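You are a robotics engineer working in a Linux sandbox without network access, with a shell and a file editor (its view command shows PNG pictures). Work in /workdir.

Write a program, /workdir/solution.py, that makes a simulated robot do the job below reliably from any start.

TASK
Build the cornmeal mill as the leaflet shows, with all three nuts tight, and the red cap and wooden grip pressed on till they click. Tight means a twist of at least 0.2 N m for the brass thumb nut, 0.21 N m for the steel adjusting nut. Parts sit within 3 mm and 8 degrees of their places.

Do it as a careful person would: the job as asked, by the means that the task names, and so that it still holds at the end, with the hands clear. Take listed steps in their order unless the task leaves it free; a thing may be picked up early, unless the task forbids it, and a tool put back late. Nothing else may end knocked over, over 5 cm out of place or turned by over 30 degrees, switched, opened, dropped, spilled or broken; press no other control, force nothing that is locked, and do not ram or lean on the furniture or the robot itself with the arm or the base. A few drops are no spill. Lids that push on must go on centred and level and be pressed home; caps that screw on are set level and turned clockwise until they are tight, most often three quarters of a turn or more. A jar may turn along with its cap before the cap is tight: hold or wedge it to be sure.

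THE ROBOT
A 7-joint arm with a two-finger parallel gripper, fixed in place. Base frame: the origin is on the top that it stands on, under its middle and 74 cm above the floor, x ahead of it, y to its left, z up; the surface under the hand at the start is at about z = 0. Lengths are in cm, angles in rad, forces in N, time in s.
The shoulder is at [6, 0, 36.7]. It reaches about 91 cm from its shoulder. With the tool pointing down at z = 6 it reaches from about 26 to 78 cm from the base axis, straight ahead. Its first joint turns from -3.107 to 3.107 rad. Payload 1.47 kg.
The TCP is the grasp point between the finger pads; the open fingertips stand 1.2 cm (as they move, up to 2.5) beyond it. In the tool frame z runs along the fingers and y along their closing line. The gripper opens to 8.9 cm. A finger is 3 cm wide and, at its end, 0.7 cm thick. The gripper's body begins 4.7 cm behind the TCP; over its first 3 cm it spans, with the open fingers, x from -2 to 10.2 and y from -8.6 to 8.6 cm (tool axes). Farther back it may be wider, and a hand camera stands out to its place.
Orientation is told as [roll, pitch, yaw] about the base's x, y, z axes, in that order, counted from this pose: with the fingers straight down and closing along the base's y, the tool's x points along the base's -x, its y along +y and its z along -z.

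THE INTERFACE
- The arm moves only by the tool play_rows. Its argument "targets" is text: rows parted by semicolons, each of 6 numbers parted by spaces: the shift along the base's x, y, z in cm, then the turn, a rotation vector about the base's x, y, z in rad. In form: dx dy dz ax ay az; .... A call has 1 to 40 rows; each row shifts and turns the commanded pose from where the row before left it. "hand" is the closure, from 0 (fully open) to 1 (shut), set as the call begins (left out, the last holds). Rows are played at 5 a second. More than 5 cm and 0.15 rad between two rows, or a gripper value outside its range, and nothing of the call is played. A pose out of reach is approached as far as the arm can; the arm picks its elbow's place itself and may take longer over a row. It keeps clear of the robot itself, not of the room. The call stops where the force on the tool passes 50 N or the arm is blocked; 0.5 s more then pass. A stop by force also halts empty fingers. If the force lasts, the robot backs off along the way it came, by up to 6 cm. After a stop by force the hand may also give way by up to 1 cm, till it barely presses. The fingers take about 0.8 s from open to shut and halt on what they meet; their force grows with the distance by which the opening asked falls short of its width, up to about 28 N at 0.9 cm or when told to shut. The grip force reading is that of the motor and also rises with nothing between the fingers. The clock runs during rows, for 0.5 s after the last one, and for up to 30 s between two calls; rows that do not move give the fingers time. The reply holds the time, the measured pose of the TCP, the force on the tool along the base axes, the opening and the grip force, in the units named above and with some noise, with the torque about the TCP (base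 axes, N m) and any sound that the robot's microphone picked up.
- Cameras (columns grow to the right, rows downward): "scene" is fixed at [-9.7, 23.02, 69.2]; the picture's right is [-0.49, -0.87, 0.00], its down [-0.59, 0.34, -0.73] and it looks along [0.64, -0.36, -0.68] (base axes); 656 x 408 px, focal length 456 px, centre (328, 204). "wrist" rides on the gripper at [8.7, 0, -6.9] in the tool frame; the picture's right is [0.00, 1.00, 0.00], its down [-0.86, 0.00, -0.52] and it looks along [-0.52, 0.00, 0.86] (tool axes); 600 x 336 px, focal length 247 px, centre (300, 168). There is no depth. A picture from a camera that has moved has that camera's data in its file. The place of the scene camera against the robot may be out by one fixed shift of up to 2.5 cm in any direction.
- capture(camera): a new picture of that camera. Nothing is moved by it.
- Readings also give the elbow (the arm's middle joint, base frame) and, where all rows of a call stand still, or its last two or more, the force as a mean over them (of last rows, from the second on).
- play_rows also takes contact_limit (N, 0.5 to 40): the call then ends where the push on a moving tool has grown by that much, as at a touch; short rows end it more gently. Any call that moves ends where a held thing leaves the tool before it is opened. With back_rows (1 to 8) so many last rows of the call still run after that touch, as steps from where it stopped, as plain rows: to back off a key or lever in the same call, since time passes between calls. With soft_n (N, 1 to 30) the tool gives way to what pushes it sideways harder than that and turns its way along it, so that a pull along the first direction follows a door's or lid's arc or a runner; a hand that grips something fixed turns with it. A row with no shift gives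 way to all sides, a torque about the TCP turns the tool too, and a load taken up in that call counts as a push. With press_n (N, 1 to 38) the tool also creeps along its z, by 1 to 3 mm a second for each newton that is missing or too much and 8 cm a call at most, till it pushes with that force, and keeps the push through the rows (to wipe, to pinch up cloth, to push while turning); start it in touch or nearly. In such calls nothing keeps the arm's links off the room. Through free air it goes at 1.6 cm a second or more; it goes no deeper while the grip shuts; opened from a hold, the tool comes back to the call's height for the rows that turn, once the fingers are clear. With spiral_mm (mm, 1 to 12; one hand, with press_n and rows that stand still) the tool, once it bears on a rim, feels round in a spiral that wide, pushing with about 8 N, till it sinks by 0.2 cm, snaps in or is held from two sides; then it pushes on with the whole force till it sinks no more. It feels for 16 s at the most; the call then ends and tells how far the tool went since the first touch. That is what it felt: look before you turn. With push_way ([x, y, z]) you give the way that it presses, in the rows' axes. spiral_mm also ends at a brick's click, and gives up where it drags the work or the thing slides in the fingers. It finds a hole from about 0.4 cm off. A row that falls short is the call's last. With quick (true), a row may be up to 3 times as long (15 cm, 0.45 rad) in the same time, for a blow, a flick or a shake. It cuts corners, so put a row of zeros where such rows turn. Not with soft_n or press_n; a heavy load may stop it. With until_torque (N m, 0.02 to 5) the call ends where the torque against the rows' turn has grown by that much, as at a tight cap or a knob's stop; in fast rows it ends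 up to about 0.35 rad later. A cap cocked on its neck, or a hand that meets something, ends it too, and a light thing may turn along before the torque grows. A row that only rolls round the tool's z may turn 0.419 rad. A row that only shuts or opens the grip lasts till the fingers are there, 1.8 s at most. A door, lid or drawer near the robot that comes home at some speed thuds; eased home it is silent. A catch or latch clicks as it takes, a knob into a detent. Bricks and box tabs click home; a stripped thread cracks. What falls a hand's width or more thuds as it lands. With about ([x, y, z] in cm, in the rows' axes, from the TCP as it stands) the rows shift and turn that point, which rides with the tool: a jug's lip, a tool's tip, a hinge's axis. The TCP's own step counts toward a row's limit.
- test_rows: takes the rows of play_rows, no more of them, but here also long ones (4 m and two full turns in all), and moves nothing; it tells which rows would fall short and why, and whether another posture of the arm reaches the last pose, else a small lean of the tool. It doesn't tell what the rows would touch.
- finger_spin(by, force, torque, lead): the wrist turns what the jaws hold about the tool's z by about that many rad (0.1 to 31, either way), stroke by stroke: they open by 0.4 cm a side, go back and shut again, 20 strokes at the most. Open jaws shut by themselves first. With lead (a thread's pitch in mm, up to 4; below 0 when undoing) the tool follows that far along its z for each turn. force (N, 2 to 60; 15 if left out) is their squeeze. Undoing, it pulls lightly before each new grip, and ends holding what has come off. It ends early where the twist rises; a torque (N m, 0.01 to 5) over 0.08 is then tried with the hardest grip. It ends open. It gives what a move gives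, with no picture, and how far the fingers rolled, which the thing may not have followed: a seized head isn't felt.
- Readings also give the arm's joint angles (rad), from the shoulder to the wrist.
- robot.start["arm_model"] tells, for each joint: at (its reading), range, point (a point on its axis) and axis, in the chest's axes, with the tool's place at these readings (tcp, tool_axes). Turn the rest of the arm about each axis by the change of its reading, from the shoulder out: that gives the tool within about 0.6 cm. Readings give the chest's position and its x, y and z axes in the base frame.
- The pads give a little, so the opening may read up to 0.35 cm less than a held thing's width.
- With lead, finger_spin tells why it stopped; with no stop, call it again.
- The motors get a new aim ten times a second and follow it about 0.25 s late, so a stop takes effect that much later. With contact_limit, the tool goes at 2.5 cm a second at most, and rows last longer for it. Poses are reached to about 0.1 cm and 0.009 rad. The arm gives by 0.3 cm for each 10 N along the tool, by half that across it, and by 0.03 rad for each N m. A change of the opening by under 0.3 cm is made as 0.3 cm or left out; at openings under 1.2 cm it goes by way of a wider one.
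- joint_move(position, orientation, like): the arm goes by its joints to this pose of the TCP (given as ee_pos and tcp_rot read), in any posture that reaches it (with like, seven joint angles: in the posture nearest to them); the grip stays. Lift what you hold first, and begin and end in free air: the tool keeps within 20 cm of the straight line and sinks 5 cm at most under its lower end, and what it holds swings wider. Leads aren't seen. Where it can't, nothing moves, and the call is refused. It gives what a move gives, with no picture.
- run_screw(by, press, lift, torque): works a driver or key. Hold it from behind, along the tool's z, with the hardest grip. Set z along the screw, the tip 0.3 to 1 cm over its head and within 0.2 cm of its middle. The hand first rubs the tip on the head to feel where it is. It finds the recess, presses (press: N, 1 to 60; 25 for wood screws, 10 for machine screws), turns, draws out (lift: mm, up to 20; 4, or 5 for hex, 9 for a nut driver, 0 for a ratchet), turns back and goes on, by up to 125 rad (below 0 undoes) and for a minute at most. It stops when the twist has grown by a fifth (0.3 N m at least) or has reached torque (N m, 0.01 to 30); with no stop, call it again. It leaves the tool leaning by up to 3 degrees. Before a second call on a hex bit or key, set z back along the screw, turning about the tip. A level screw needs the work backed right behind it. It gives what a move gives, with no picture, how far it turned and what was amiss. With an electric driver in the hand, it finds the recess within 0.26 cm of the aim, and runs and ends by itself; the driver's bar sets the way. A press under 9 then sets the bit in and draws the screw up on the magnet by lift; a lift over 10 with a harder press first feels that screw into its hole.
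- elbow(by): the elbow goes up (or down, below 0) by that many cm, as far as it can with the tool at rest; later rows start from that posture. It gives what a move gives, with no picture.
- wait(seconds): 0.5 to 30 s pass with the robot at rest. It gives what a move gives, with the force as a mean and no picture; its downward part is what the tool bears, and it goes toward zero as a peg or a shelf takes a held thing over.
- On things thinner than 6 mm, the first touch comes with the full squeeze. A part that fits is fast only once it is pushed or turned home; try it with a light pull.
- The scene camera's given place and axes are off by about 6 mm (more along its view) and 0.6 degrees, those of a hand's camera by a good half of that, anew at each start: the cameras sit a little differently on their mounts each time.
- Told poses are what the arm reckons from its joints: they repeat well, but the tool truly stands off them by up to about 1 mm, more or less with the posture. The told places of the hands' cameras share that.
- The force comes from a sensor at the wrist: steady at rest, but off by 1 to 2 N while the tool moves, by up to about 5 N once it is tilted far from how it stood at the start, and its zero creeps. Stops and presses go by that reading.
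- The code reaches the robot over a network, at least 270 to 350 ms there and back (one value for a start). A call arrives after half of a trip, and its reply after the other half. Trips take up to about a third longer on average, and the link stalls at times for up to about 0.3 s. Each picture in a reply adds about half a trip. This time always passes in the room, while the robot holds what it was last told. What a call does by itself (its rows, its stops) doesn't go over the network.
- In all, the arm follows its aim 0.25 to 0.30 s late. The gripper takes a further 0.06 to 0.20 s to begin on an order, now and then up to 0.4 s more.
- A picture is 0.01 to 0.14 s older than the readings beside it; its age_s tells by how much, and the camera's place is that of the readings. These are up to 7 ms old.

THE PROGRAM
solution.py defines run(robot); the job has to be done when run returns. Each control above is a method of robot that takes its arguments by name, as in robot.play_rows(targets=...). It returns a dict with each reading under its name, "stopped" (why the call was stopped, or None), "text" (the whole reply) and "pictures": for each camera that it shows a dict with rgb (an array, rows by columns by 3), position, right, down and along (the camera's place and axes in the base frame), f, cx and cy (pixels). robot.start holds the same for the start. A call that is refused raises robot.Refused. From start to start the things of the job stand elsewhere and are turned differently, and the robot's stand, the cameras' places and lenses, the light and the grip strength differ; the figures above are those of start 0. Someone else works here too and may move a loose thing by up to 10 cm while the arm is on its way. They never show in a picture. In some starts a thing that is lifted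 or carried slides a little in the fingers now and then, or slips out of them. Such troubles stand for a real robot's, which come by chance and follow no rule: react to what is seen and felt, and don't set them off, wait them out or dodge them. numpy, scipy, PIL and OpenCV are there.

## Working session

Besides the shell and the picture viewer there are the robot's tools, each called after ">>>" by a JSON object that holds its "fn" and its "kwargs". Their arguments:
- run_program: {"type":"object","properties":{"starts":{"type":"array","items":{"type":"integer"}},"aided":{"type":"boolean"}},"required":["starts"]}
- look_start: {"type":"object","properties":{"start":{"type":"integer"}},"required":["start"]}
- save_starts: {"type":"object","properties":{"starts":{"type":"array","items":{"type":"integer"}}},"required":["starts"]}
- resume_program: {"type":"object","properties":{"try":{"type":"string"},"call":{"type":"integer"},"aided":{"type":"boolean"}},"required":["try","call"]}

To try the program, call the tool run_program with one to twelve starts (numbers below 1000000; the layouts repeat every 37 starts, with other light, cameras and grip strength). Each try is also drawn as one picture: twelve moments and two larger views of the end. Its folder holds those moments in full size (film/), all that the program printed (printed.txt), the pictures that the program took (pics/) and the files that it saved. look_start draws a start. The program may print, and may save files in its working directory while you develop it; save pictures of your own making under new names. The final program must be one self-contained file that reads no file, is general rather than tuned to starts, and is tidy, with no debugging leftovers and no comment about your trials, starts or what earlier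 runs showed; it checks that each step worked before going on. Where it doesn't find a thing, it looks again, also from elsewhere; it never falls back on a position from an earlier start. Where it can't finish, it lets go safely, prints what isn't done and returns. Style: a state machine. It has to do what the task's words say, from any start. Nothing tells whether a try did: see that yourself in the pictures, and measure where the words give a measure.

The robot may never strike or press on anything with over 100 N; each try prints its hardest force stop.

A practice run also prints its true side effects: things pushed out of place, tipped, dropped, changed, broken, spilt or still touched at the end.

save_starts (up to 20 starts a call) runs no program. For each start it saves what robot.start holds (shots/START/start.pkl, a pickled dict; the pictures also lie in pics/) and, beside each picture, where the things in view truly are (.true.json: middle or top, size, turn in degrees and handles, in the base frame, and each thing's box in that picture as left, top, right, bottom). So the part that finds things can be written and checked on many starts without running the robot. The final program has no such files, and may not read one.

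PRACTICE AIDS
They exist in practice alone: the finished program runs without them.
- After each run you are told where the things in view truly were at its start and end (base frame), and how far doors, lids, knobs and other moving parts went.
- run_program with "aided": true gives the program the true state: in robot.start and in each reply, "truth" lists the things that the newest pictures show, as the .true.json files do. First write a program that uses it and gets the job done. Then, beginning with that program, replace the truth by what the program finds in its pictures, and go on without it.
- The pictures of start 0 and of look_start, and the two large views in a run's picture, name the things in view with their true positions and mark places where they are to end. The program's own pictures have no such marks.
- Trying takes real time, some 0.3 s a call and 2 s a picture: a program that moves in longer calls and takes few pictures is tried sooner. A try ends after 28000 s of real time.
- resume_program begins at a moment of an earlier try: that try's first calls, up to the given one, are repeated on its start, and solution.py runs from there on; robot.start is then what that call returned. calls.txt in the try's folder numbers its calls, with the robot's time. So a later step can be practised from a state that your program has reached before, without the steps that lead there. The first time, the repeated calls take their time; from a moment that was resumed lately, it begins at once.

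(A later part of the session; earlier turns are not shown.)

```bash
cd /workdir; cat src/i_job.py
```

```text
# ---------------------------------------------------------------- the job

PATIENCE = 8
TIGHT, WELL_TIGHT = 0.23, 0.29


class Job:
    """A state machine: each state is a method that does its part and names the next state."""

    def __init__(self, robot):
        self.arm, self.world = Arm(robot), World()
        self.pilot = Pilot(self.arm, self.arm.kinematics, self.world)
        self.planner, self.scout = Planner(self.pilot), Scout(self.pilot)
        self.done, self.setbacks, self.tries, self.clicks, self.misses = 0, 0, 0, 0, []
        self.thing = self.plan = self.views = self.origin = self.held = self.seat = self.proud = None

    def run(self, state="survey"):
        while state != "stop":
            try:
                print('==', state, self.step.kind.name if self.done < len(STEPS) else '')  #D
                hook(self, state)  #D
                state = getattr(self, state)()
            except Setback as setback:
                print(f"{state}: {setback}")
                self.setbacks += 1
                state = "finish" if self.setbacks > PATIENCE else setback.retry if self.base else "survey"

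    # what the states share

    @property
    def step(self):
        return STEPS[self.done]

    @property
    def name(self):
        return self.step.kind.name

    @property
    def base(self):
        return self.world.first(BASE)

    @property
    def load(self):
        return self.thing.kind.shape, self.held

    def carried(self):
        """The held thing's pose."""
        return self.arm.tool @ self.held

    def holding(self):
        width = self.plan.grasp.width
        return abs(self.arm.opening - width + 0.1) < min(0.45, 0.3 + width / 10)

    def expect_held(self):
        if not self.holding():
            raise Setback(f"the {self.name} has left the fingers")

    def carry(self, frame):
        """Carries the held part to a pose, and sees there how it sits in the fingers."""
        self.pilot.travel(frame @ inv(self.held), self.load, (self.thing,))
        self.expect_held()
        return self.watch()

    def watch(self):
        view = self.arm.look()
        self.held = track_hold(self.thing.kind, self.held, view)
        self.thing.frame = view.tool @ self.held
        return view

    def lower(self, seat, bottom, gates):
        """Lowers the held part along the upright line through `seat`, to the height `bottom` or to a touch. It goes
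        slowly through each gate. Tells whether it touched."""
        arm = self.arm

        def tool_at(height):
            return shifted(seat, (height - seat[2, 3]) * UP) @ inv(self.held)

        for gate in [gate for gate in gates if bottom < gate < self.carried()[2, 3] + 0.05] + [bottom + 0.3]:
            if self.carried()[2, 3] > gate + 0.45 and arm.line(tool_at(gate + 0.3), 0.45, contact_limit=5):
                return True
            if arm.line(tool_at(max(bottom, gate - 0.5)), 0.08, contact_limit=3.5):
                return True
        return False

    def let_go(self):
        """Opens the fingers without first easing the push, and draws them off the part."""
        arm, thing, grasp = self.arm, self.thing, self.plan.grasp
        frame, tool = self.carried(), arm.tool
        thing.frame = upright(*frame[:3, 3], yaw_of(frame))
        arm.grip(grasp.loose)
        self.held = None
        arm.line(shifted(tool, frame[:3, :3] @ grasp.way * 2.5), 0.7)

    def sight(self, frame, aside):
        """Carries the part to over `frame`, or up to `aside` beside it so as to leave the seat in view. Returns the
        view from there and the base's pose as it appears in it."""
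        tool = frame @ inv(self.held)
        back = np.cross(tool[:3, 1], UP)
        back *= np.sign(back @ (tool[:3, 3] - apply(tool, CAMERA_MOUNT[:3, 3]))) / norm(back)
        obstacles, spot = self.pilot.obstacles((self.thing,)), frame
        for distance in np.arange(aside, 0, -1.0)[::-1]:
            joints = self.pilot.kinematics.solve(shifted(tool, distance * back))
            if joints is None or self.pilot.room_at(joints, round(self.arm.opening, 1), self.load, obstacles) < 0.8:
                break
            spot = shifted(frame, distance * back)
        view = self.carry(spot)
        seen, agreed, _ = locate(BASE, self.base.frame, [view], self.world.screens(self.base), 0.1, 0.005, 0.05, 0.002)
        print('base', round(agreed, 2), seen[:3, 3] - self.base.position, rotvec(seen[:3, :3] @ self.base.frame[:3, :3].T))  #D
        if agreed < 0.35:
            raise Setback("the mill base is not where it was")
        return view, seen

    # finding and taking a part

    def survey(self):
        self.scout.survey()
        self.setbacks = 0
        return "choose"

    def choose(self):
        """Plans how to take the next part to its seat, or else to a handier place."""
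        loose = self.world.loose(self.step.kind)
        if not loose:
            return "seek"
        for planning in (lambda thing: self.planner.to_seat(thing, thing.frame, self.step),
                         lambda thing: self.planner.parking(thing, self.step)):
            for thing in loose:
                plan = planning(thing)
                if plan:
                    self.thing, self.plan, self.origin = thing, plan, thing.frame
                    return "approach"
        self.world.things.remove(loose[0])
        self.origin = loose[0].frame
        raise Setback(f"the {self.name} can't be reached", "seek")

    def seek(self):
        if not self.scout.seek(self.step.kind, None if self.origin is None else self.origin[:3, 3]):
            self.setbacks += 2
            raise Setback(f"the {self.name} is not in sight", "seek")
        return "choose"

    def just_over(self):
        """The tool's pose on its way to the grasp at which the pads are just clear of the part."""
        thing, grasp = self.thing, self.plan.grasp
        overlap = thing.kind.height - apply(grasp.frame, pads(grasp.loose).skin)[:, 2].min()
        return thing.frame @ shifted(grasp.frame, np.clip(overlap + 0.5, 2, 4) * grasp.way)

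    def approach(self):
        """Comes down over the part in two stages, and sees at each that it is still there."""
        arm, thing, grasp = self.arm, self.thing, self.plan.grasp
        arm.grip(grasp.loose)
        self.pilot.travel(thing.frame @ shifted(grasp.frame, 6 * grasp.way))
        self.views = [arm.look()]
        if not self.scout.confirm(thing, self.views):
            raise Setback(f"the {self.name} is not where it was", "choose")
        self.scout.refresh(self.views[0], thing.position)
        if arm.line(self.just_over(), 1.0, contact_limit=5):
            raise Setback(f"the fingers met something over the {self.name}")
        self.views.append(arm.look())
        if not self.scout.confirm(thing, self.views):
            arm.shift(5 * UP)
            raise Setback(f"the {self.name} is not where it was", "choose")
        return "grasp"

    def grasp(self):
        """Takes the part, sees how it sits in the fingers, and lifts it."""
        arm, thing, grasp = self.arm, self.thing, self.plan.grasp
        if arm.line(self.just_over()) or arm.line(thing.frame @ grasp.frame, 0.3, contact_limit=5):
            raise Setback(f"the fingers met something on their way to the {self.name}")
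        arm.grip(0)
        held, agreed = measure_hold(thing, grasp, self.views[-1], arm.look(), self.world.screens(thing))
        print('held', round(agreed, 2), (inv(grasp.frame) - held)[:3, 3], rotvec(held[:3, :3] @ grasp.frame[:3, :3]))  #D
        if not self.holding() or agreed < (0.05 if thing.kind is DOWEL else 0.2):
            if arm.opening < 0.1 and any(norm(thing.position - place) < 0.5 for place in self.misses):
                self.world.mirages.append((thing.kind, thing.position))
                self.world.things.remove(thing)
            self.misses.append(thing.position)
            arm.grip(grasp.loose)
            raise Setback(f"the fingers have missed the {self.name}")
        self.held, self.origin, self.seat, self.tries = held, arm.tool @ held, None, 0
        arm.shift(3 * UP, 0.5)
        self.expect_held()
        return "park" if self.plan.then else "slide" if thing.kind is BOX else "aim"

    def park(self):
        """Sets the part down at a handier place."""
        spot = self.plan.poses[-1]
        self.carry(shifted(spot, 3 * UP))
        self.lower(spot, spot[2, 3] - 0.3, ())
        self.expect_held()
        self.let_go()
        self.thing.frame[2, 3] = spot[2, 3]
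        return self.plan.then

    def relocate(self):
        self.scout.relocate()
        return "choose"

    # putting it in its place

    def aim(self):
        """Finds the seat exactly, and brings the part over it."""
        step, (over, last) = self.step, self.plan.poses
        view, seen = self.sight(shifted(over, UP), min(step.kind.shape.high[1], 3.5) + 1.5)
        gate = step.gates[0] if step.kind is LOWER else step.gates[-1]
        point, yaw = apply(seen, (*step.seat[:2, 3], gate)), yaw_of(last) + yaw_of(seen) - yaw_of(self.base.frame)
        if step.rider:
            rider = self.world.first(step.rider[0])
            guess = seen @ inv(self.base.frame) @ rider.frame
            frame, agreed, _ = locate(rider.kind, guess, [view], self.world.screens(rider), 0.1, 0.1)
            print('rider', round(agreed, 2), frame[:3, 3] - guess[:3, 3], round(wrap(yaw_of(frame) - yaw_of(guess)), 3))  #D
            frame = frame if agreed > 0.25 else guess
            point = apply(frame @ step.rider[1], (0, 0, gate - rider.position[2]))
            if step.kind is CRANK:
                yaw += wrap(yaw_of(frame) - yaw, UPPER.period)
        self.seat = upright(*point[:2], point[2] - gate + step.seat[2, 3], yaw)
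        if self.arm.line(shifted(self.seat, (over[2, 3] - step.seat[2, 3] + 1.0) * UP) @ inv(self.held), 1.0):
            raise Setback(f"the {self.name} does not get over its seat")
        return "insert"

    def is_on(self):
        """Whether the held part is through its last gate, and far enough down to be let go."""
        step = self.step
        depth = step.gates[-1] - step.seat[2, 3]
        allowed = depth - 0.25 if step.finish != "check" else step.short + np.clip(depth - step.short - 0.35, 0.3, 0.7)
        print('lowered', self.carried()[:3, 3] - self.seat[:3, 3], self.arm.force)  #D
        return self.carried()[2, 3] < self.seat[2, 3] + allowed

    def insert(self):
        """Lowers the part on to its seat. Where it lands on a rim, it feels round for the way in."""
        step, seat, arm = self.step, self.seat, self.arm
        gates = [gate + seat[2, 3] - step.seat[2, 3] for gate in step.gates]
        goal, idle, self.clicks = shifted(seat, step.short * UP), arm.force, arm.clicks
        turns = [turn / step.key for turn in (0.1, -0.2, 0.3, -0.4)] if step.key else []
        for attempt in range(7):
            touched = self.lower(seat, goal[2, 3] - (0.0 if step.short else 0.3), gates)
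            self.expect_held()
            if touched and step.kind is DOWEL:
                arm.press(arm.aim, 14, (goal @ inv(self.held))[2, 3] + 0.2, idle)
            if not self.is_on():
                self.watch()
            height = self.carried()[2, 3]
            if not self.is_on():
                arm.play([np.zeros(6)] * 2, press_n=6, spiral_mm=5 if attempt else 3, push_way=[0, 0, -1])
                self.expect_held()
            now = self.carried()
            if self.is_on():
                self.proud = THREAD_RUN
                return "screw" if step.finish == "screw" else "align" if step.kind is CRANK else "release"
            arm.shift(0.5 * UP, 0.2)
            if now[2, 3] < height - 0.15:
                seat = upright(*now[:2, 3], seat[2, 3], yaw_of(now))
            elif turns and height < gates[-1] + 0.4:
                seat = seat @ upright(yaw=turns.pop(0))
            elif attempt:
                break
            arm.line(shifted(seat, (self.carried()[2, 3] - seat[2, 3]) * UP) @ inv(self.held), 0.3)
        raise Setback(f"the {self.name} does not go on")

    def align(self):
        """Turns the crank to its place clockwise. That takes up its play, in which the nut would drag it along."""
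        arm, place = self.arm, self.carried()[:3, 3] + 0.05 * UP
        for turn in (HEX_PLAY + 0.02, 0.012):
            arm.line(upright(*place, yaw_of(self.base.frame) + turn) @ inv(self.held), turn=0.02)
        return "release"

    def release(self):
        self.let_go()
        return self.step.finish

    def slide(self):
        """Puts the scoop box into the slot as far as the hand can take it."""
        arm = self.arm
        self.sight(shifted(self.plan.poses[0], 9.0 * UP), 0.0)
        first, *others = [frame @ inv(self.held) for frame in self.plan.poses]
        stopped = arm.line(shifted(first, 2 * UP), 1.0, contact_limit=5) or arm.line(first, 0.4, contact_limit=5)
        inside = not stopped
        for tool in others:
            stopped = stopped or arm.line(tool, 0.3, contact_limit=5)
        self.expect_held()
        if stopped and norm(arm.tool[:3, 3] - others[-1][:3, 3]) > 0.5:
            if inside:
                arm.line(first, 0.5, contact_limit=10)
            raise Setback("the scoop box does not go into the slot")
        self.seat = self.base.frame @ self.step.seat
        return "release"

    def push(self):
        """Pushes the scoop box home with shut fingers."""
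        arm, base = self.arm, self.base.frame
        start, end = (inv(base) @ self.thing.frame)[1, 3] - KNOB_END - 0.7, self.step.seat[1, 3] - KNOB_END
        others, options = self.pilot.obstacles((self.thing,)), []
        for turn in range(4):
            axes = hand_axes(turn * PI / 2)
            half = PAD_HALF if turn % 2 else 0.7
            tools = [base @ pose((0, y - half, 2.0 + fingertip(0)), axes) for y in (start, end + 0.03)]
            options.append((sum(self.planner.strain(tool, (0.0,), others, 3.0) for tool in tools), turn, tools))
        cost, _, (first, last) = min(options)
        if cost == math.inf:
            raise Setback("there is no room to push the scoop box", "finish")
        arm.grip(0)
        self.pilot.travel(shifted(first, 2.5 * UP))
        stopped = arm.line(first, 0.5, contact_limit=5)
        way = base[:3, 1]
        if not stopped and not arm.line(shifted(last, -0.5 * way), 0.3, contact_limit=8 + 3 * self.setbacks):
            arm.line(last, 0.06, contact_limit=8 + 3 * self.setbacks)
        short = (last - arm.tool)[:3, 3] @ way
        print('pushed', short)  #D
        arm.shift(3 * UP if stopped else 0.3 * UP - 0.8 * way, 0.4)
        self.thing.frame = shifted(self.seat, -(short + 1.0 if stopped else short) * way)
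        if stopped or short > 0.2:
            raise Setback("the scoop box is not home")
        return "check"

    # making it fast

    def regrip(self):
        """Takes the nut anew at the start of a stroke. Returns the twist that is read with open fingers."""
        arm, grasp = self.arm, self.plan.grasp
        start = upright(*self.seat[:3, 3] + self.proud * UP, yaw_of(self.plan.poses[-1])) @ grasp.frame
        arm.grip(grasp.loose)
        if self.held is None:
            self.pilot.travel(shifted(start, 2.5 * UP))
            arm.line(start, 0.3, contact_limit=5)
        arm.turn((yaw_of(start) - yaw_of(arm.aim) + 1.0) % (2 * PI) - 1.0)
        arm.line(start)
        idle, self.held = arm.twist, inv(grasp.frame)
        arm.grip(0)
        if not self.holding():
            arm.grip(grasp.loose)
            self.give_up_part(self.seat)
            raise Setback(f"the {self.name} is not on its thread")
        return idle

    def screw(self):
        """Runs the nut down, stroke by stroke, till it turns stiffly."""
        stroke = self.plan.stroke
        while self.proud > -0.35:
            self.regrip()
            if self.arm.turn(-stroke, 0.4 if self.proud > 0.25 else 0.12, LEAD * stroke, until_torque=0.14):
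                return "tighten"
            self.proud -= LEAD * stroke
        self.proud = THREAD_RUN
        raise Setback(f"the {self.name} does not take the thread")

    def tighten(self):
        """Turns the nut in small steps till two readings of the twist are well over what counts as tight."""
        arm, twists = self.arm, [0.0]
        for _ in range(3):
            idle = self.regrip()
            for _ in range(int(min(1.3, self.plan.stroke) / 0.04)):
                arm.turn(-0.04)
                twists = sorted(twists + [arm.twist - idle])
                if twists[-2] > WELL_TIGHT:
                    break
            print('twists', np.round(twists[-5:], 2), self.proud)  #D
            if not 0.12 < twists[-2] <= WELL_TIGHT:
                break
        if twists[-2] <= 0.12:
            self.proud -= LEAD
            return "screw"
        self.let_go()
        if twists[-2] < TIGHT:
            raise Setback(f"the {self.name} is not tight", "tighten")
        return "advance"

    def press(self):
        """Presses the part home with shut fingers: a dowel to the bottom of its hole, the others till they click."""
        arm, thing, kind = self.arm, self.thing, self.step.kind
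        tool = self.planner.presser(thing, self.seat[:3, 3] + kind.height * UP)
        if tool is None:
            raise Setback(f"there is no room to press the {self.name}", "finish")
        proud = max(0.0, thing.position[2] - self.seat[2, 3])
        self.pilot.travel(shifted(tool, (proud + 2.0) * UP))
        arm.grip(0)
        idle = arm.force
        touched = (arm.line(shifted(tool, (proud + 0.4) * UP), 0.4, contact_limit=4)
                   or arm.line(shifted(tool, -0.5 * UP), 0.06, contact_limit=4))
        if touched and (kind is DOWEL or arm.clicks == self.clicks):
            arm.press(tool, min(46, 42 + 2 * self.setbacks), tool[2, 3] - 0.5, idle)
        proud = arm.tool[2, 3] - tool[2, 3]
        print('pressed', arm.clicks - self.clicks, arm.tool[:3, 3] - tool[:3, 3], arm.force)  #D
        arm.line(shifted(tool, proud * UP), 0.3)
        arm.shift(2 * UP)
        if not touched:
            self.give_up_part(self.seat)
            raise Setback(f"the {self.name} is not on its seat")
        if proud > 0.3 or kind is not DOWEL and arm.clicks == self.clicks and self.setbacks < 3:
            raise Setback(f"the {self.name} is not home")
        return "advance"

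    def check(self):
        """Sees that the part sits where it belongs; in doubt, from other sides too."""
        thing, arm = self.thing, self.arm
        guess = upright(*self.seat[:3, 3], yaw_of(thing.frame))
        arm.shift(np.clip(SPINDLE_TOP + 5.5 - arm.tool[2, 3], 0, 6) * UP)
        views, twists = [arm.look()], [0.0, 1.3, -1.3]
        while True:
            frame, agreed, _ = locate(thing.kind, guess, views, self.world.screens(thing), 0.3, 0.1, 0.2, 0.03)
            off = change_to(guess, frame)
            print('check', round(agreed, 2), off, round(wrap(yaw_of(frame) - yaw_of(self.base.frame)), 3))  #D
            if agreed > 0.3 and norm(off[:2]) < 0.27 and abs(off[2]) < 0.5:
                thing.frame = upright(*guess[:3, 3], yaw_of(frame))
                return "advance"
            if not twists:
                break
            views += self.scout.view_of(apply(guess, thing.kind.shape.middle), 22, twists.pop(0), (0.0, 0.3, 0.6))
        if thing.kind is BOX and agreed > 0.3:
            thing.frame = shifted(guess, off[:3])
            raise Setback("the scoop box is not home")
        self.give_up_part(guess)
        raise Setback(f"the {self.name} is not on its seat")

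    def advance(self):
        thing = self.thing
        thing.frame, thing.fitted = upright(*self.seat[:3, 3], yaw_of(thing.frame)), True
        self.done, self.setbacks, self.misses, self.planner.shunned = self.done + 1, 0, [], []
        self.origin = self.seat = None
        return "choose" if self.done < len(STEPS) else "finish"

    # when something has gone wrong

    def give_up_part(self, frame):
        """Forgets the part at hand, so that it will be looked for round about a pose."""
        self.world.things.remove(self.thing)
        self.origin, self.held, self.seat = upright(*frame[:2, 3]), None, None

    def recover(self):
        """Gets the hand clear. A part that is still in the fingers is tried again and then put back; one that has
        fallen is looked for; one that is on its guide is made fast."""
        arm, step = self.arm, self.step
        if self.held is not None:
            frame = self.carried()
            guided = (self.seat is not None and norm((frame - self.seat)[:2, 3]) < 0.6
                      and frame[2, 3] < (step.gates + (0,))[0] - 0.2)
            rise = step.gates[0] + 1.5 - frame[2, 3] if guided else 2.0
            if self.holding() and not (arm.shift(rise * UP, 0.5, contact_limit=8) and guided) and self.holding():
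                self.seat, self.tries = None, self.tries + 1
                if self.tries % 2:
                    return "park" if self.plan.then else "slide" if step.kind is BOX else "aim"
                self.planner.shunned.append(self.origin @ self.plan.grasp.frame)
                self.plan = Plan(self.plan.grasp, [self.origin], "relocate")
                return "park"
            if guided:
                self.let_go()
                self.thing.frame, self.proud = shifted(self.seat, step.short * UP), THREAD_RUN
            else:
                self.give_up_part(frame)
        arm.shift(np.clip(14 - arm.tool[2, 3], 3, 8) * UP, 1.0, contact_limit=8)
        return "choose" if self.seat is None else step.finish

    def finish(self):
        """Sets down what is held, takes the hand clear, and tells what is not done."""
        arm = self.arm
        if self.held is not None and self.holding():
            if self.seat is None:
                with contextlib.suppress(Setback):
                    self.carry(shifted(self.origin, 3 * UP))
                arm.shift(-self.carried()[2, 3] * UP, 0.5, contact_limit=4)
            self.let_go()
        arm.shift(max(0.0, 33 - arm.tool[2, 3]) * UP, 1.0, contact_limit=8)
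        missing = ", ".join(step.kind.name for step in STEPS[self.done:])
        print(f"Not done: {missing}." if missing else "The mill is built.")
        return "stop"


def run(robot):
    Job(robot).run()
```

```bash
cd /workdir; cat src/h_scout.py src/g_plan.py
```

```text
# ---------------------------------------------------------------- looking round

OVERVIEWS = ((34, 1.0, 0.1), (40, 0.65, 0.6), (40, -0.1, 0.6), (34, 0.0, 0.1))
SIDE_VIEWS = ((36, 1.7, 0.5), (36, -0.9, 0.5))
# twist, tilt and roll of the hand, the camera's distance, the base's offset in the picture, and the opening
ROUND_VIEWS = ((-2.4, 0, 0, 31, 0, 8.9), (-1.5, -0.4, 0, 30, 7, 8.9), (-0.7, 0.3, 0, 33, -9, 5.3),
               (0, 0, 0.35, 31, 0, 5.3), (0.9, 0.5, 0, 30, 0, 2.7), (2.3, -0.3, 0, 31, -6, 8.9))


class Scout:
    """Takes the camera to where it sees things, and keeps the world up to date."""

    def __init__(self, pilot):
        self.pilot, self.arm, self.world = pilot, pilot.arm, pilot.world

    def view_from(self, radius, heading, tilt):
        place = ARM_AXIS + (radius * math.cos(heading), radius * math.sin(heading), 35)
        self.pilot.travel(pose(place, hand_axes(heading + PI, tilt)))
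        return self.arm.look()

    def view_of(self, point, distance, twist=0.0, tilts=(0.5, 0.7, 0.3, 0.9, 0.0), roll=0.0, aside=0.0, above=0.0):
        """A list with a view of the point, or an empty one if there is no room for that."""
        for extra in (0, 4, 8):
            for tilt in tilts:
                spot = self.pilot.viewpoint(point, distance + extra, twist, tilt, roll, aside, above)
                if spot:
                    self.pilot.travel(spot[0], joints=spot[1])
                    return [self.arm.look()]
        return []

    def survey(self):
        """Finds the base, calibrates the camera on it, and finds everything else."""
        arm, world = self.arm, self.world
        world.things = []
        arm.shift(max(0.0, 35 - arm.tool[2, 3]) * UP, 4.0, hand=1.0)
        arm.unwind()
        views = [self.view_from(*spot) for spot in OVERVIEWS]
        if not world.search([BASE], views):
            views += [self.view_from(*spot) for spot in SIDE_VIEWS]
            if not world.search([BASE], views):
                raise Setback("the mill base is not in sight", "survey")
        base = world.first(BASE)
        world.search([LEAFLET], views, base.position, 40)
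        around_base = []
        for twist, tilt, roll, distance, aside, opening in ROUND_VIEWS:
            arm.grip(opening)
            around_base += self.view_of(base.position + 8 * UP, distance, twist, (tilt,), roll, aside)
        frame, arm.correction, agreed = calibrate(base.frame, around_base)
        if len(around_base) < 4 or agreed < 0.55:
            raise Setback("the pictures of the mill base do not agree", "survey")
        base.frame, world.things = upright(*frame[:2, 3], 0, yaw_of(frame)), [base]
        for view in views + around_base:
            view.correct(arm.correction)
        world.search([LEAFLET], views + around_base, base.position, 40)
        world.search(list(TRAYS), views + around_base)
        arm.grip(0)
        for thing in world.all(*TRAYS):
            views += self.view_of(thing.position, 38, 0.0, above=7) + self.view_of(thing.position, 30, 0.6, above=4)
        world.search(PARTS + [RACK], views)
        self.find_dowels(views)

    def find_dowels(self, views):
        """Adds the dowels that the views show in the rack's holes."""
        world = self.world
        for rack in world.all(RACK):
            for hole in (rack.frame @ upright(x, 0, RACK_FLOOR) for x in (-RACK_X, RACK_X)):
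                known = [thing.position for thing in world.all(DOWEL)] + [place for _, place in world.mirages]
                if all(norm(hole[:3, 3] - place) > 1 for place in known) and world.rate(DOWEL, hole, views)[0] > SURE:
                    world.things.append(Thing(DOWEL, hole))

    def seek(self, kind, near=None):
        """Looks for a thing that is missing: first round the place where it was, then everywhere."""
        world, views = self.world, []
        spots = [(near, distance, twist) for distance, twist in ((24, 0.0), (27, 1.2), (30, -1.2)) if near is not None]
        spots += [(thing.position, 34, twist) for twist in (-0.7, 1.3) for thing in world.all(*TRAYS, BASE)]
        self.arm.grip(0)
        for spot in spots + list(OVERVIEWS + SIDE_VIEWS):
            views += self.view_of(*spot, above=5) if spot not in OVERVIEWS + SIDE_VIEWS else [self.view_from(*spot)]
            if len(views) > 1:
                if kind is DOWEL:
                    world.search([] if world.all(RACK) else [RACK], views[-3:])
                    self.find_dowels(views[-3:])
                if world.loose(kind) or world.search([kind], views[-3:], deck=True):
                    return True
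        return False

    def confirm(self, thing, views):
        """Brings a thing's pose up to date from the views. A thing that has gone is looked for round about in the
        last of them, and forgotten if it is not found. Tells whether it was where it was thought to be."""
        world, kind = self.world, thing.kind
        for rack in world.all(RACK) if kind is DOWEL else []:
            place = inv(rack.frame) @ thing.frame
            if abs(place[0, 3]) < 3 and abs(place[1, 3]) < 0.5 and place[2, 3] < 0.6:
                there = self.confirm(rack, views)
                thing.frame = rack.frame @ place
                if there and world.rate(kind, thing.frame, views[-1:], (thing,))[0] > 0.15:
                    return True
                world.things.remove(thing)
                return False
        sureness, frame = world.rate(kind, thing.frame, views[-1:], (thing,))
        print('confirm', kind.name, round(sureness, 2), frame[:3, 3] - thing.position, round(wrap(yaw_of(frame) - yaw_of(thing.frame)), 3))  #D
        if sureness < 0.45:
            world.things.remove(thing)
            found = world.search([kind], views[-1:], thing.position, 14)
            if found and norm(found[0].position - frame[:3, 3]) > 0.5 or not found and sureness < SURE:
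                return False
            world.things = [other for other in world.things if other not in found] + [thing]
        change = change_to(thing.frame, frame)
        thing.frame = frame
        if norm(change[:3]) < 0.15 and len(views) > 1:
            thing.frame = locate(kind, frame, views, world.screens(thing), 0.1, 0.05, radii=(2, 1.5))[0]
        return norm(change[:3]) < 0.6 and norm(change[3:]) < 0.15

    def refresh(self, view, near):
        """Follows up the loose things round a place that have been moved."""
        world = self.world
        for thing in world.loose(*PARTS):
            shown = view.shows(apply(thing.frame, thing.kind.outline[0]), world.screens(thing)).mean()
            if 1 < norm(thing.position - near) < 16 and shown > 0.8 and view.scale(thing.position) > 9:
                if world.rate(thing.kind, thing.frame, [view], (thing,))[0] < 0.15:
                    print('refresh', thing.kind.name)  #D
                    world.things.remove(thing)
                    if not world.search([thing.kind], [view], thing.position, 12):
                        world.things.append(thing)

    def relocate(self):
        """Finds the base anew, and takes along what is fitted to it."""
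        world, base = self.world, self.world.first(BASE)
        views = [view for twist in (0.0, 1.3, -1.3) for view in self.view_of(base.position + 6 * UP, 33, twist)]
        guesses = [base.frame] + proposals(BASE, views, World().places(BASE.grid, base.position, 14), 3)
        sureness, frame = max((world.rate(BASE, guess, views, (base,)) for guess in guesses), key=lambda r: r[0])
        print('relocate', round(sureness, 2), change_to(base.frame, frame))  #D
        if sureness < SURE:
            raise Setback("the mill base is not in sight", "relocate")
        move = upright(*frame[:2, 3], 0, yaw_of(frame)) @ inv(base.frame)
        for thing in world.things:
            if thing is base or thing.fitted:
                thing.frame = move @ thing.frame


# ---------------------------------------------------------------- how things are held

TURNS = 24


class Grasp:
    """The tool's pose in a thing's frame. The hand comes and goes along `way`; `loose` is the opening for that."""

    def __init__(self, frame, width, cost, way=UP, slack=1.4):
        self.frame, self.width, self.cost, self.way = frame, width, cost, np.asarray(way, float)
        self.loose = round(min(WIDEST, width + slack), 1)


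def side_grasps(width, low, tilts, loss=0.4, at=(0, 0), turns=range(TURNS), most=PAD_HALF, slack=1.4):
    """Rings of grasps on an upright wall, one ring for each tilt, the best first. The pads reach down to the
    height `low`; tilted, they hold nearer to their lowest corner, so as to lose at most `loss` of the wall."""
    rings = []
    for rank, tilt in enumerate(tilts):
        inset = min(most, loss / max(abs(math.sin(tilt)), 1e-6))
        touch = np.array([(inset - PAD_HALF) * math.copysign(1, tilt), 0, fingertip(width)])
        spot = np.array([*at, low + inset * abs(math.sin(tilt))])
        axes = {turn: hand_axes(2 * PI * turn / TURNS, tilt) for turn in turns}
        rings.append({turn: Grasp(pose(spot - axes[turn] @ touch, axes[turn]), width, 0.25 * rank, UP, slack)
                      for turn in turns})
    return rings


def rim_grasps():
    """Grasps on the hopper's sloping wall, with one finger inside it."""
    slope, rings = math.atan2(4.71 - 2.14, 4.2 - 0.88), []
    for side in (-1, 1):
        axes = hand_axes(0, 0, -side * slope)
        frame = pose(np.array([0, side * 4.35, 4.2]) + axes[:, 2] * (1.6 - fingertip(0.65)), axes)
        ring = {turn: upright(yaw=2 * PI * turn / TURNS) @ frame for turn in range(TURNS)}
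        rings.append({turn: Grasp(tool, 0.65, 0.0, -tool[:3, 2], 1.8) for turn, tool in ring.items()})
    return rings


ANY_TILT = (0.0, 0.25, -0.25, 0.5, -0.45, 0.7, -0.6)
STEEP = (0.6, 0.55, 0.65, 0.5, 0.7)
ACROSS_CRANK = [turn for turn in range(TURNS) if turn % 12 in (11, 0, 1)]
GRASPS = {
    BOX: side_grasps(1.6, 0.75, ANY_TILT[:4], 1.5, (0, -6.05), (6, 18)),
    DOWEL: side_grasps(1.0, 1.05, (-0.4, -0.45), 1.0, most=2.2, slack=0.9),
    LOWER: side_grasps(5.74, 0.3, STEEP, slack=1.0),
    BEARING: side_grasps(2.12, 0.13, STEEP, 0.22),
    UPPER: side_grasps(2.28, 5.3, (0.0, 0.5, 0.6), 1.0),
    HOUSING: side_grasps(5.18, 4.3, STEEP),
    THUMB_NUT: side_grasps(2.42, 0.45, ANY_TILT[:1]),
    HOPPER: rim_grasps(),
    CRANK: side_grasps(3.4, 0.15, ANY_TILT, 0.3, turns=ACROSS_CRANK),
    SPACER: side_grasps(2.9, 0.13, ANY_TILT, 0.22),
    STEEL_NUT: side_grasps(3.04, 0.3, ANY_TILT[:1]),
    GRIP: side_grasps(2.94, 2.4, ANY_TILT, 1.0),
    CAP: side_grasps(1.74, 0.35, ANY_TILT),
}
SHIFTING_GRASPS = {
    BOX: side_grasps(6.5, 1.0, ANY_TILT, 0.8, turns=(6, 18)),
    LOWER: side_grasps(5.74, 0.3, ANY_TILT),
    BEARING: side_grasps(2.12, 0.13, ANY_TILT, 0.22),
    UPPER: side_grasps(2.28, 5.3, ANY_TILT, 1.0),
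    HOUSING: side_grasps(5.18, 4.3, ANY_TILT + (0.85,)),
    THUMB_NUT: side_grasps(2.42, 0.3, ANY_TILT),
    CRANK: side_grasps(0.79, 1.5, ANY_TILT, 0.6, (CRANK_PIN_X, 0)),
    STEEL_NUT: side_grasps(3.04, 0.2, ANY_TILT),
}


class Step:
    """One part of the leaflet: its seat on the base, and the heights of its foot at which it meets a guide on its
    way down. It may be let go `short` above its seat, and `finish` names the state that makes it fast. Where it
    sits on a part that has play, `rider` is that part with the seat on it. What keys its turn is `key` off its axis."""

    def __init__(self, kind, seat, gates, finish="check", short=0.0, rider=None, key=None):
        self.kind, self.seat, self.gates = kind, seat, gates
        self.finish, self.short, self.rider, self.key = finish, short, rider, key


LOWER_TOP = DECK + 1.77
UPPER_FOOT = 8.1
UPPER_TOP, SHOULDER, HOUSING_TOP = UPPER_FOOT + 8.62, UPPER_FOOT + 7.45, DECK + 5.78
DOWEL_FOOT = 4.75
LEAD, THREAD_RUN, HEX_PLAY = 0.1 / (2 * PI), 0.7, 0.06
STEPS = (
    [Step(BOX, upright(0, SLOT_MOUTH + 4.2, APRON), (), "push")]
    + [Step(DOWEL, upright(x, 0, DOWEL_FOOT), (DECK,), "press", 0.8) for x in (-DOWEL_X, DOWEL_X)]
    + [Step(LOWER, upright(0, 0, DECK), (SPINDLE_TOP, DOWEL_FOOT + 3), short=0.4, key=DOWEL_X),
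       Step(BEARING, upright(0, 0, LOWER_TOP), (SPINDLE_TOP,)),
       Step(UPPER, upright(0, 0, UPPER_FOOT, HEX_PLAY), (SPINDLE_TOP, LOWER_TOP + 0.88)),
       Step(HOUSING, upright(0, 0, DECK), (SPINDLE_TOP, UPPER_FOOT + 1.6, STUD_TOP), key=STUD_X)]
    + [Step(THUMB_NUT, upright(x, 0, DECK + 0.69), (STUD_TOP,), "screw") for x in (-STUD_X, STUD_X)]
    + [Step(HOPPER, upright(0, 0, 11.0), (SPINDLE_TOP, HOUSING_TOP), rider=(HOUSING, upright())),
       Step(CRANK, upright(0, 0, SHOULDER), (SPINDLE_TOP, UPPER_TOP), rider=(UPPER, upright()), key=0.9),
       Step(SPACER, upright(0, 0, UPPER_TOP + 0.08), (SPINDLE_TOP,)),
       Step(STEEL_NUT, upright(0, 0, UPPER_TOP + 0.98), (SPINDLE_TOP,), "screw"),
       Step(GRIP, upright(CRANK_PIN_X, 0, SHOULDER + 1.2), (SHOULDER + 3.5,), "press",
            rider=(CRANK, upright(CRANK_PIN_X))),
       Step(CAP, upright(0, 0, 19.5), (SPINDLE_TOP,), "press")])


def box_poses(depth):
    """The box's poses on the base as it goes in nose first, clear of a tray's rim, and is set level."""
    mouth = pose((0, SLOT_MOUTH, APRON + 0.36), rot((-0.06, 0, 0)))
    return [mouth @ upright(0, -5.3), mouth @ upright(0, 0.4), upright(0, SLOT_MOUTH - 4.15 + depth, APRON + 0.08)]


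class Plan:
    """A grasp, and the poses through which the held thing goes to where it is let go. If that is not its seat,
    `then` names the state that follows. A nut can be turned clockwise by `stroke` from there."""

    def __init__(self, grasp, poses, then=None, stroke=0.0):
        self.grasp, self.poses, self.then, self.stroke = grasp, poses, then, stroke


class Planner:
    """Chooses grasps that the arm reaches, clear of everything, both where a thing is and where it goes."""

    def __init__(self, pilot):
        self.pilot, self.world, self.kinematics = pilot, pilot.world, pilot.kinematics
        self.shunned = []

    def strain(self, tool, openings, obstacles, rise=6.0):
        """How awkward a pose of the tool is, and the rise from it; infinite if it can't be taken."""
        joints = self.kinematics.solve(tool)
        if joints is None or self.kinematics.solve(shifted(tool, rise * UP), joints) is None:
            return math.inf
        room = min(1.0, self.pilot.arm_room(joints, obstacles) - 0.5)
        for opening in openings:
            if room > 0.2:
                room = self.pilot.room([(hand(opening), tool), (pads(opening), shifted(tool, UP))], obstacles, room)
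        if room > 0.2:
            walls = [(shape, frame) for shape, frame in obstacles if frame[2, 3] < 3 and shape is not BASE.shape]
            room = self.pilot.room([(pads(max(openings)), tool)], walls, room, table=False)
        if room <= 0.2:
            return math.inf
        return (1.5 * (1 - room) + 0.4 * max(0, abs(joints[6]) - 1.8) + max(0, 0.8 - joints[3])
                + max(0, joints[3] - 2.8) + max(0, abs(joints[4]) - 1.0) + max(0, 0.3 - joints[5]))

    def pick_strain(self, kind, frame, grasp, but):
        """As `strain`, and more for a pose of the tool that is much like one that has failed."""
        obstacles, tool = self.pilot.obstacles(but), frame @ grasp.frame
        own = [] if kind is HOPPER else [(kind.shape, frame)]
        failures = sum(norm(change_to(tool, other) * (0.1, 0.1, 0.1, 1, 1, 1)) < 0.45 for other in self.shunned)
        return failures + self.strain(tool, (grasp.loose,), obstacles + own)

    def put_strain(self, kind, poses, grasp, but):
        obstacles, total = self.pilot.obstacles(but), 0.0
        for frame in poses[::-1]:
            openings = (round(grasp.width, 1), grasp.loose) if frame is poses[-1] else (round(grasp.width, 1),)
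            total = max(total, self.strain(frame @ grasp.frame, openings, obstacles, 3.0))
            if total == math.inf:
                break
        return total

    def best(self, kind, frame, rings, poses, period, but, but_at_goal=None):
        """The cheapest grasp that takes a thing from `frame` through the poses, which may be turned by any multiple
        of `period`. Returns the cost and the plan."""
        def wrist(tool):
            return abs(wrap(bearing(tool[:3, 3]) - math.atan2(-tool[0, 1], tool[1, 1]) - PI))

        def turned(change):
            return [each @ upright(yaw=2 * PI * change / TURNS) for each in poses]

        stride, options, known = max(1, round(period * TURNS / (2 * PI))), [], {}
        for number, ring in enumerate(rings):
            for turn, grasp in ring.items():
                for change in range(0, TURNS, stride):
                    twists = wrist(frame @ grasp.frame), wrist(turned(change)[-1] @ grasp.frame)
                    options.append((grasp.cost + 0.05 * sum(twists), number, turn, change))
        least, plan = math.inf, None
        for cost, number, turn, change in sorted(options):
            if cost >= least - 0.1:
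                break
            grasp, start, goal = rings[number][turn], ("pick", number, turn), ("put", number, (turn + change) % TURNS)
            if start not in known:
                known[start] = self.pick_strain(kind, frame, grasp, but)
            if cost + known[start] < least and goal not in known:
                known[goal] = self.put_strain(kind, turned(change), grasp, but_at_goal or but)
            if cost + known[start] + known.get(goal, math.inf) < least:
                least, plan = cost + known[start] + known[goal], Plan(grasp, turned(change))
        return least, plan

    def to_seat(self, thing, frame, step):
        """The plan that takes a thing from `frame` to the step's seat, or None."""
        base = self.world.first(BASE).frame
        if step.kind is BOX:
            routes = [[base @ each for each in box_poses(depth)] for depth in (6.5, 5.6, 4.7)]
            routes = [poses for poses in routes if self.box_fits(thing, poses)]
        else:
            heights = step.gates[0] + 0.5 - step.seat[2, 3], step.short
            routes = [[shifted(base @ step.seat, height * UP) for height in heights]]
        if step.finish == "screw":
            return self.to_thread(thing, frame, routes[0])
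        plans = (self.best(step.kind, frame, GRASPS[step.kind], poses, step.kind.period, (thing,))[1]
                 for poses in routes)
        return next(filter(None, plans), None)

    def to_thread(self, nut, frame, poses):
        """The plan that sets a nut on its thread where the hand has the longest clockwise stroke before it."""
        ring, obstacles = GRASPS[nut.kind][0], self.pilot.obstacles((nut,))
        free = [all(self.strain(each @ grasp.frame, (grasp.loose,), obstacles, 3.0) < math.inf for each in poses)
                for grasp in ring.values()]
        lengths = [next((n for n in range(13) if not free[(turn - n) % TURNS]), 13) for turn in ring]
        strains = [self.pick_strain(nut.kind, frame, grasp, (nut,)) for grasp in ring.values()]
        start, turn = int(np.argmax(lengths)), int(np.argmin(strains))
        if lengths[start] < 3 or strains[turn] == math.inf:
            return None
        turned = upright(yaw=2 * PI * (start - turn) / TURNS)
        return Plan(ring[turn], [each @ turned for each in poses], stroke=2 * PI * (lengths[start] - 1) / TURNS)

    def presser(self, thing, top):
        """The handiest pose of the shut fingers on the point `top` of a thing, or None. They lean, and bear on it
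        near their edge, only where the hand has no room otherwise."""
        obstacles, heading = self.pilot.obstacles((thing,)), yaw_of(self.world.first(BASE).frame)
        least, chosen = math.inf, None
        for tilt, offset in ((0.0, 0.0), (0.12, 0.9), (0.12, 1.2), (0.18, 1.2), (0.25, 1.2), (-0.35, -1.2)):
            for turn in range(TURNS):
                if 2 * abs(tilt) < least:
                    axes = hand_axes(heading + 2 * PI * turn / TURNS, tilt)
                    tool = pose(top - axes @ (offset, 0, fingertip(0)), axes)
                    cost = 2 * abs(tilt) + self.strain(tool, (0.0,), obstacles, 3.0)
                    if cost < least:
                        least, chosen = cost, tool
        return chosen

    def box_fits(self, box, poses):
        others = self.pilot.obstacles((box, self.world.first(BASE)))
        return all(self.pilot.room([(BOX.shape, frame)], others, table=False) > 0.05 for frame in poses)

    def free_spots(self, thing):
        """Poses on the trays where a thing has room, the roomiest and handiest first."""
        others, kind, spots = self.pilot.obstacles((thing,)), thing.kind, []
        yaws = np.arange(0, kind.period, PI / 4) if kind.period > 1.1 else [yaw_of(thing.frame)]
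        for tray_ in self.world.all(*TRAYS):
            for x in (-8, -4, 0, 4, 8):
                for y in (-10, -5, 0, 5, 10):
                    for yaw in yaws:
                        middle = apply(tray_.frame, (x, y, TRAY_FLOOR))
                        frame = upright(*middle, yaw) @ upright(*-kind.shape.middle[:2])
                        room = self.pilot.room([(kind.shape, frame)], others, 4.0, table=False)
                        if room > 1.0:
                            spots.append((abs(norm(middle - ARM_AXIS) - 48) / 10 - room / 2, len(spots), frame))
        return [frame for _, _, frame in sorted(spots)]

    def parking(self, thing, step):
        """The plan that sets a thing down where it can be taken to its seat from, or None."""
        rings = SHIFTING_GRASPS.get(thing.kind, []) + GRASPS[thing.kind]
        rings = [{turn: grasp for turn, grasp in ring.items()
                  if self.pick_strain(thing.kind, thing.frame, grasp, (thing,)) < math.inf} for ring in rings]
        for spot in self.free_spots(thing)[:60]:
            plan = self.best(thing.kind, thing.frame, rings, [spot], thing.kind.period, (thing,))[1]
            if plan and self.to_seat(thing, plan.poses[-1], step):
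                return Plan(plan.grasp, plan.poses, "choose")
        return None
```

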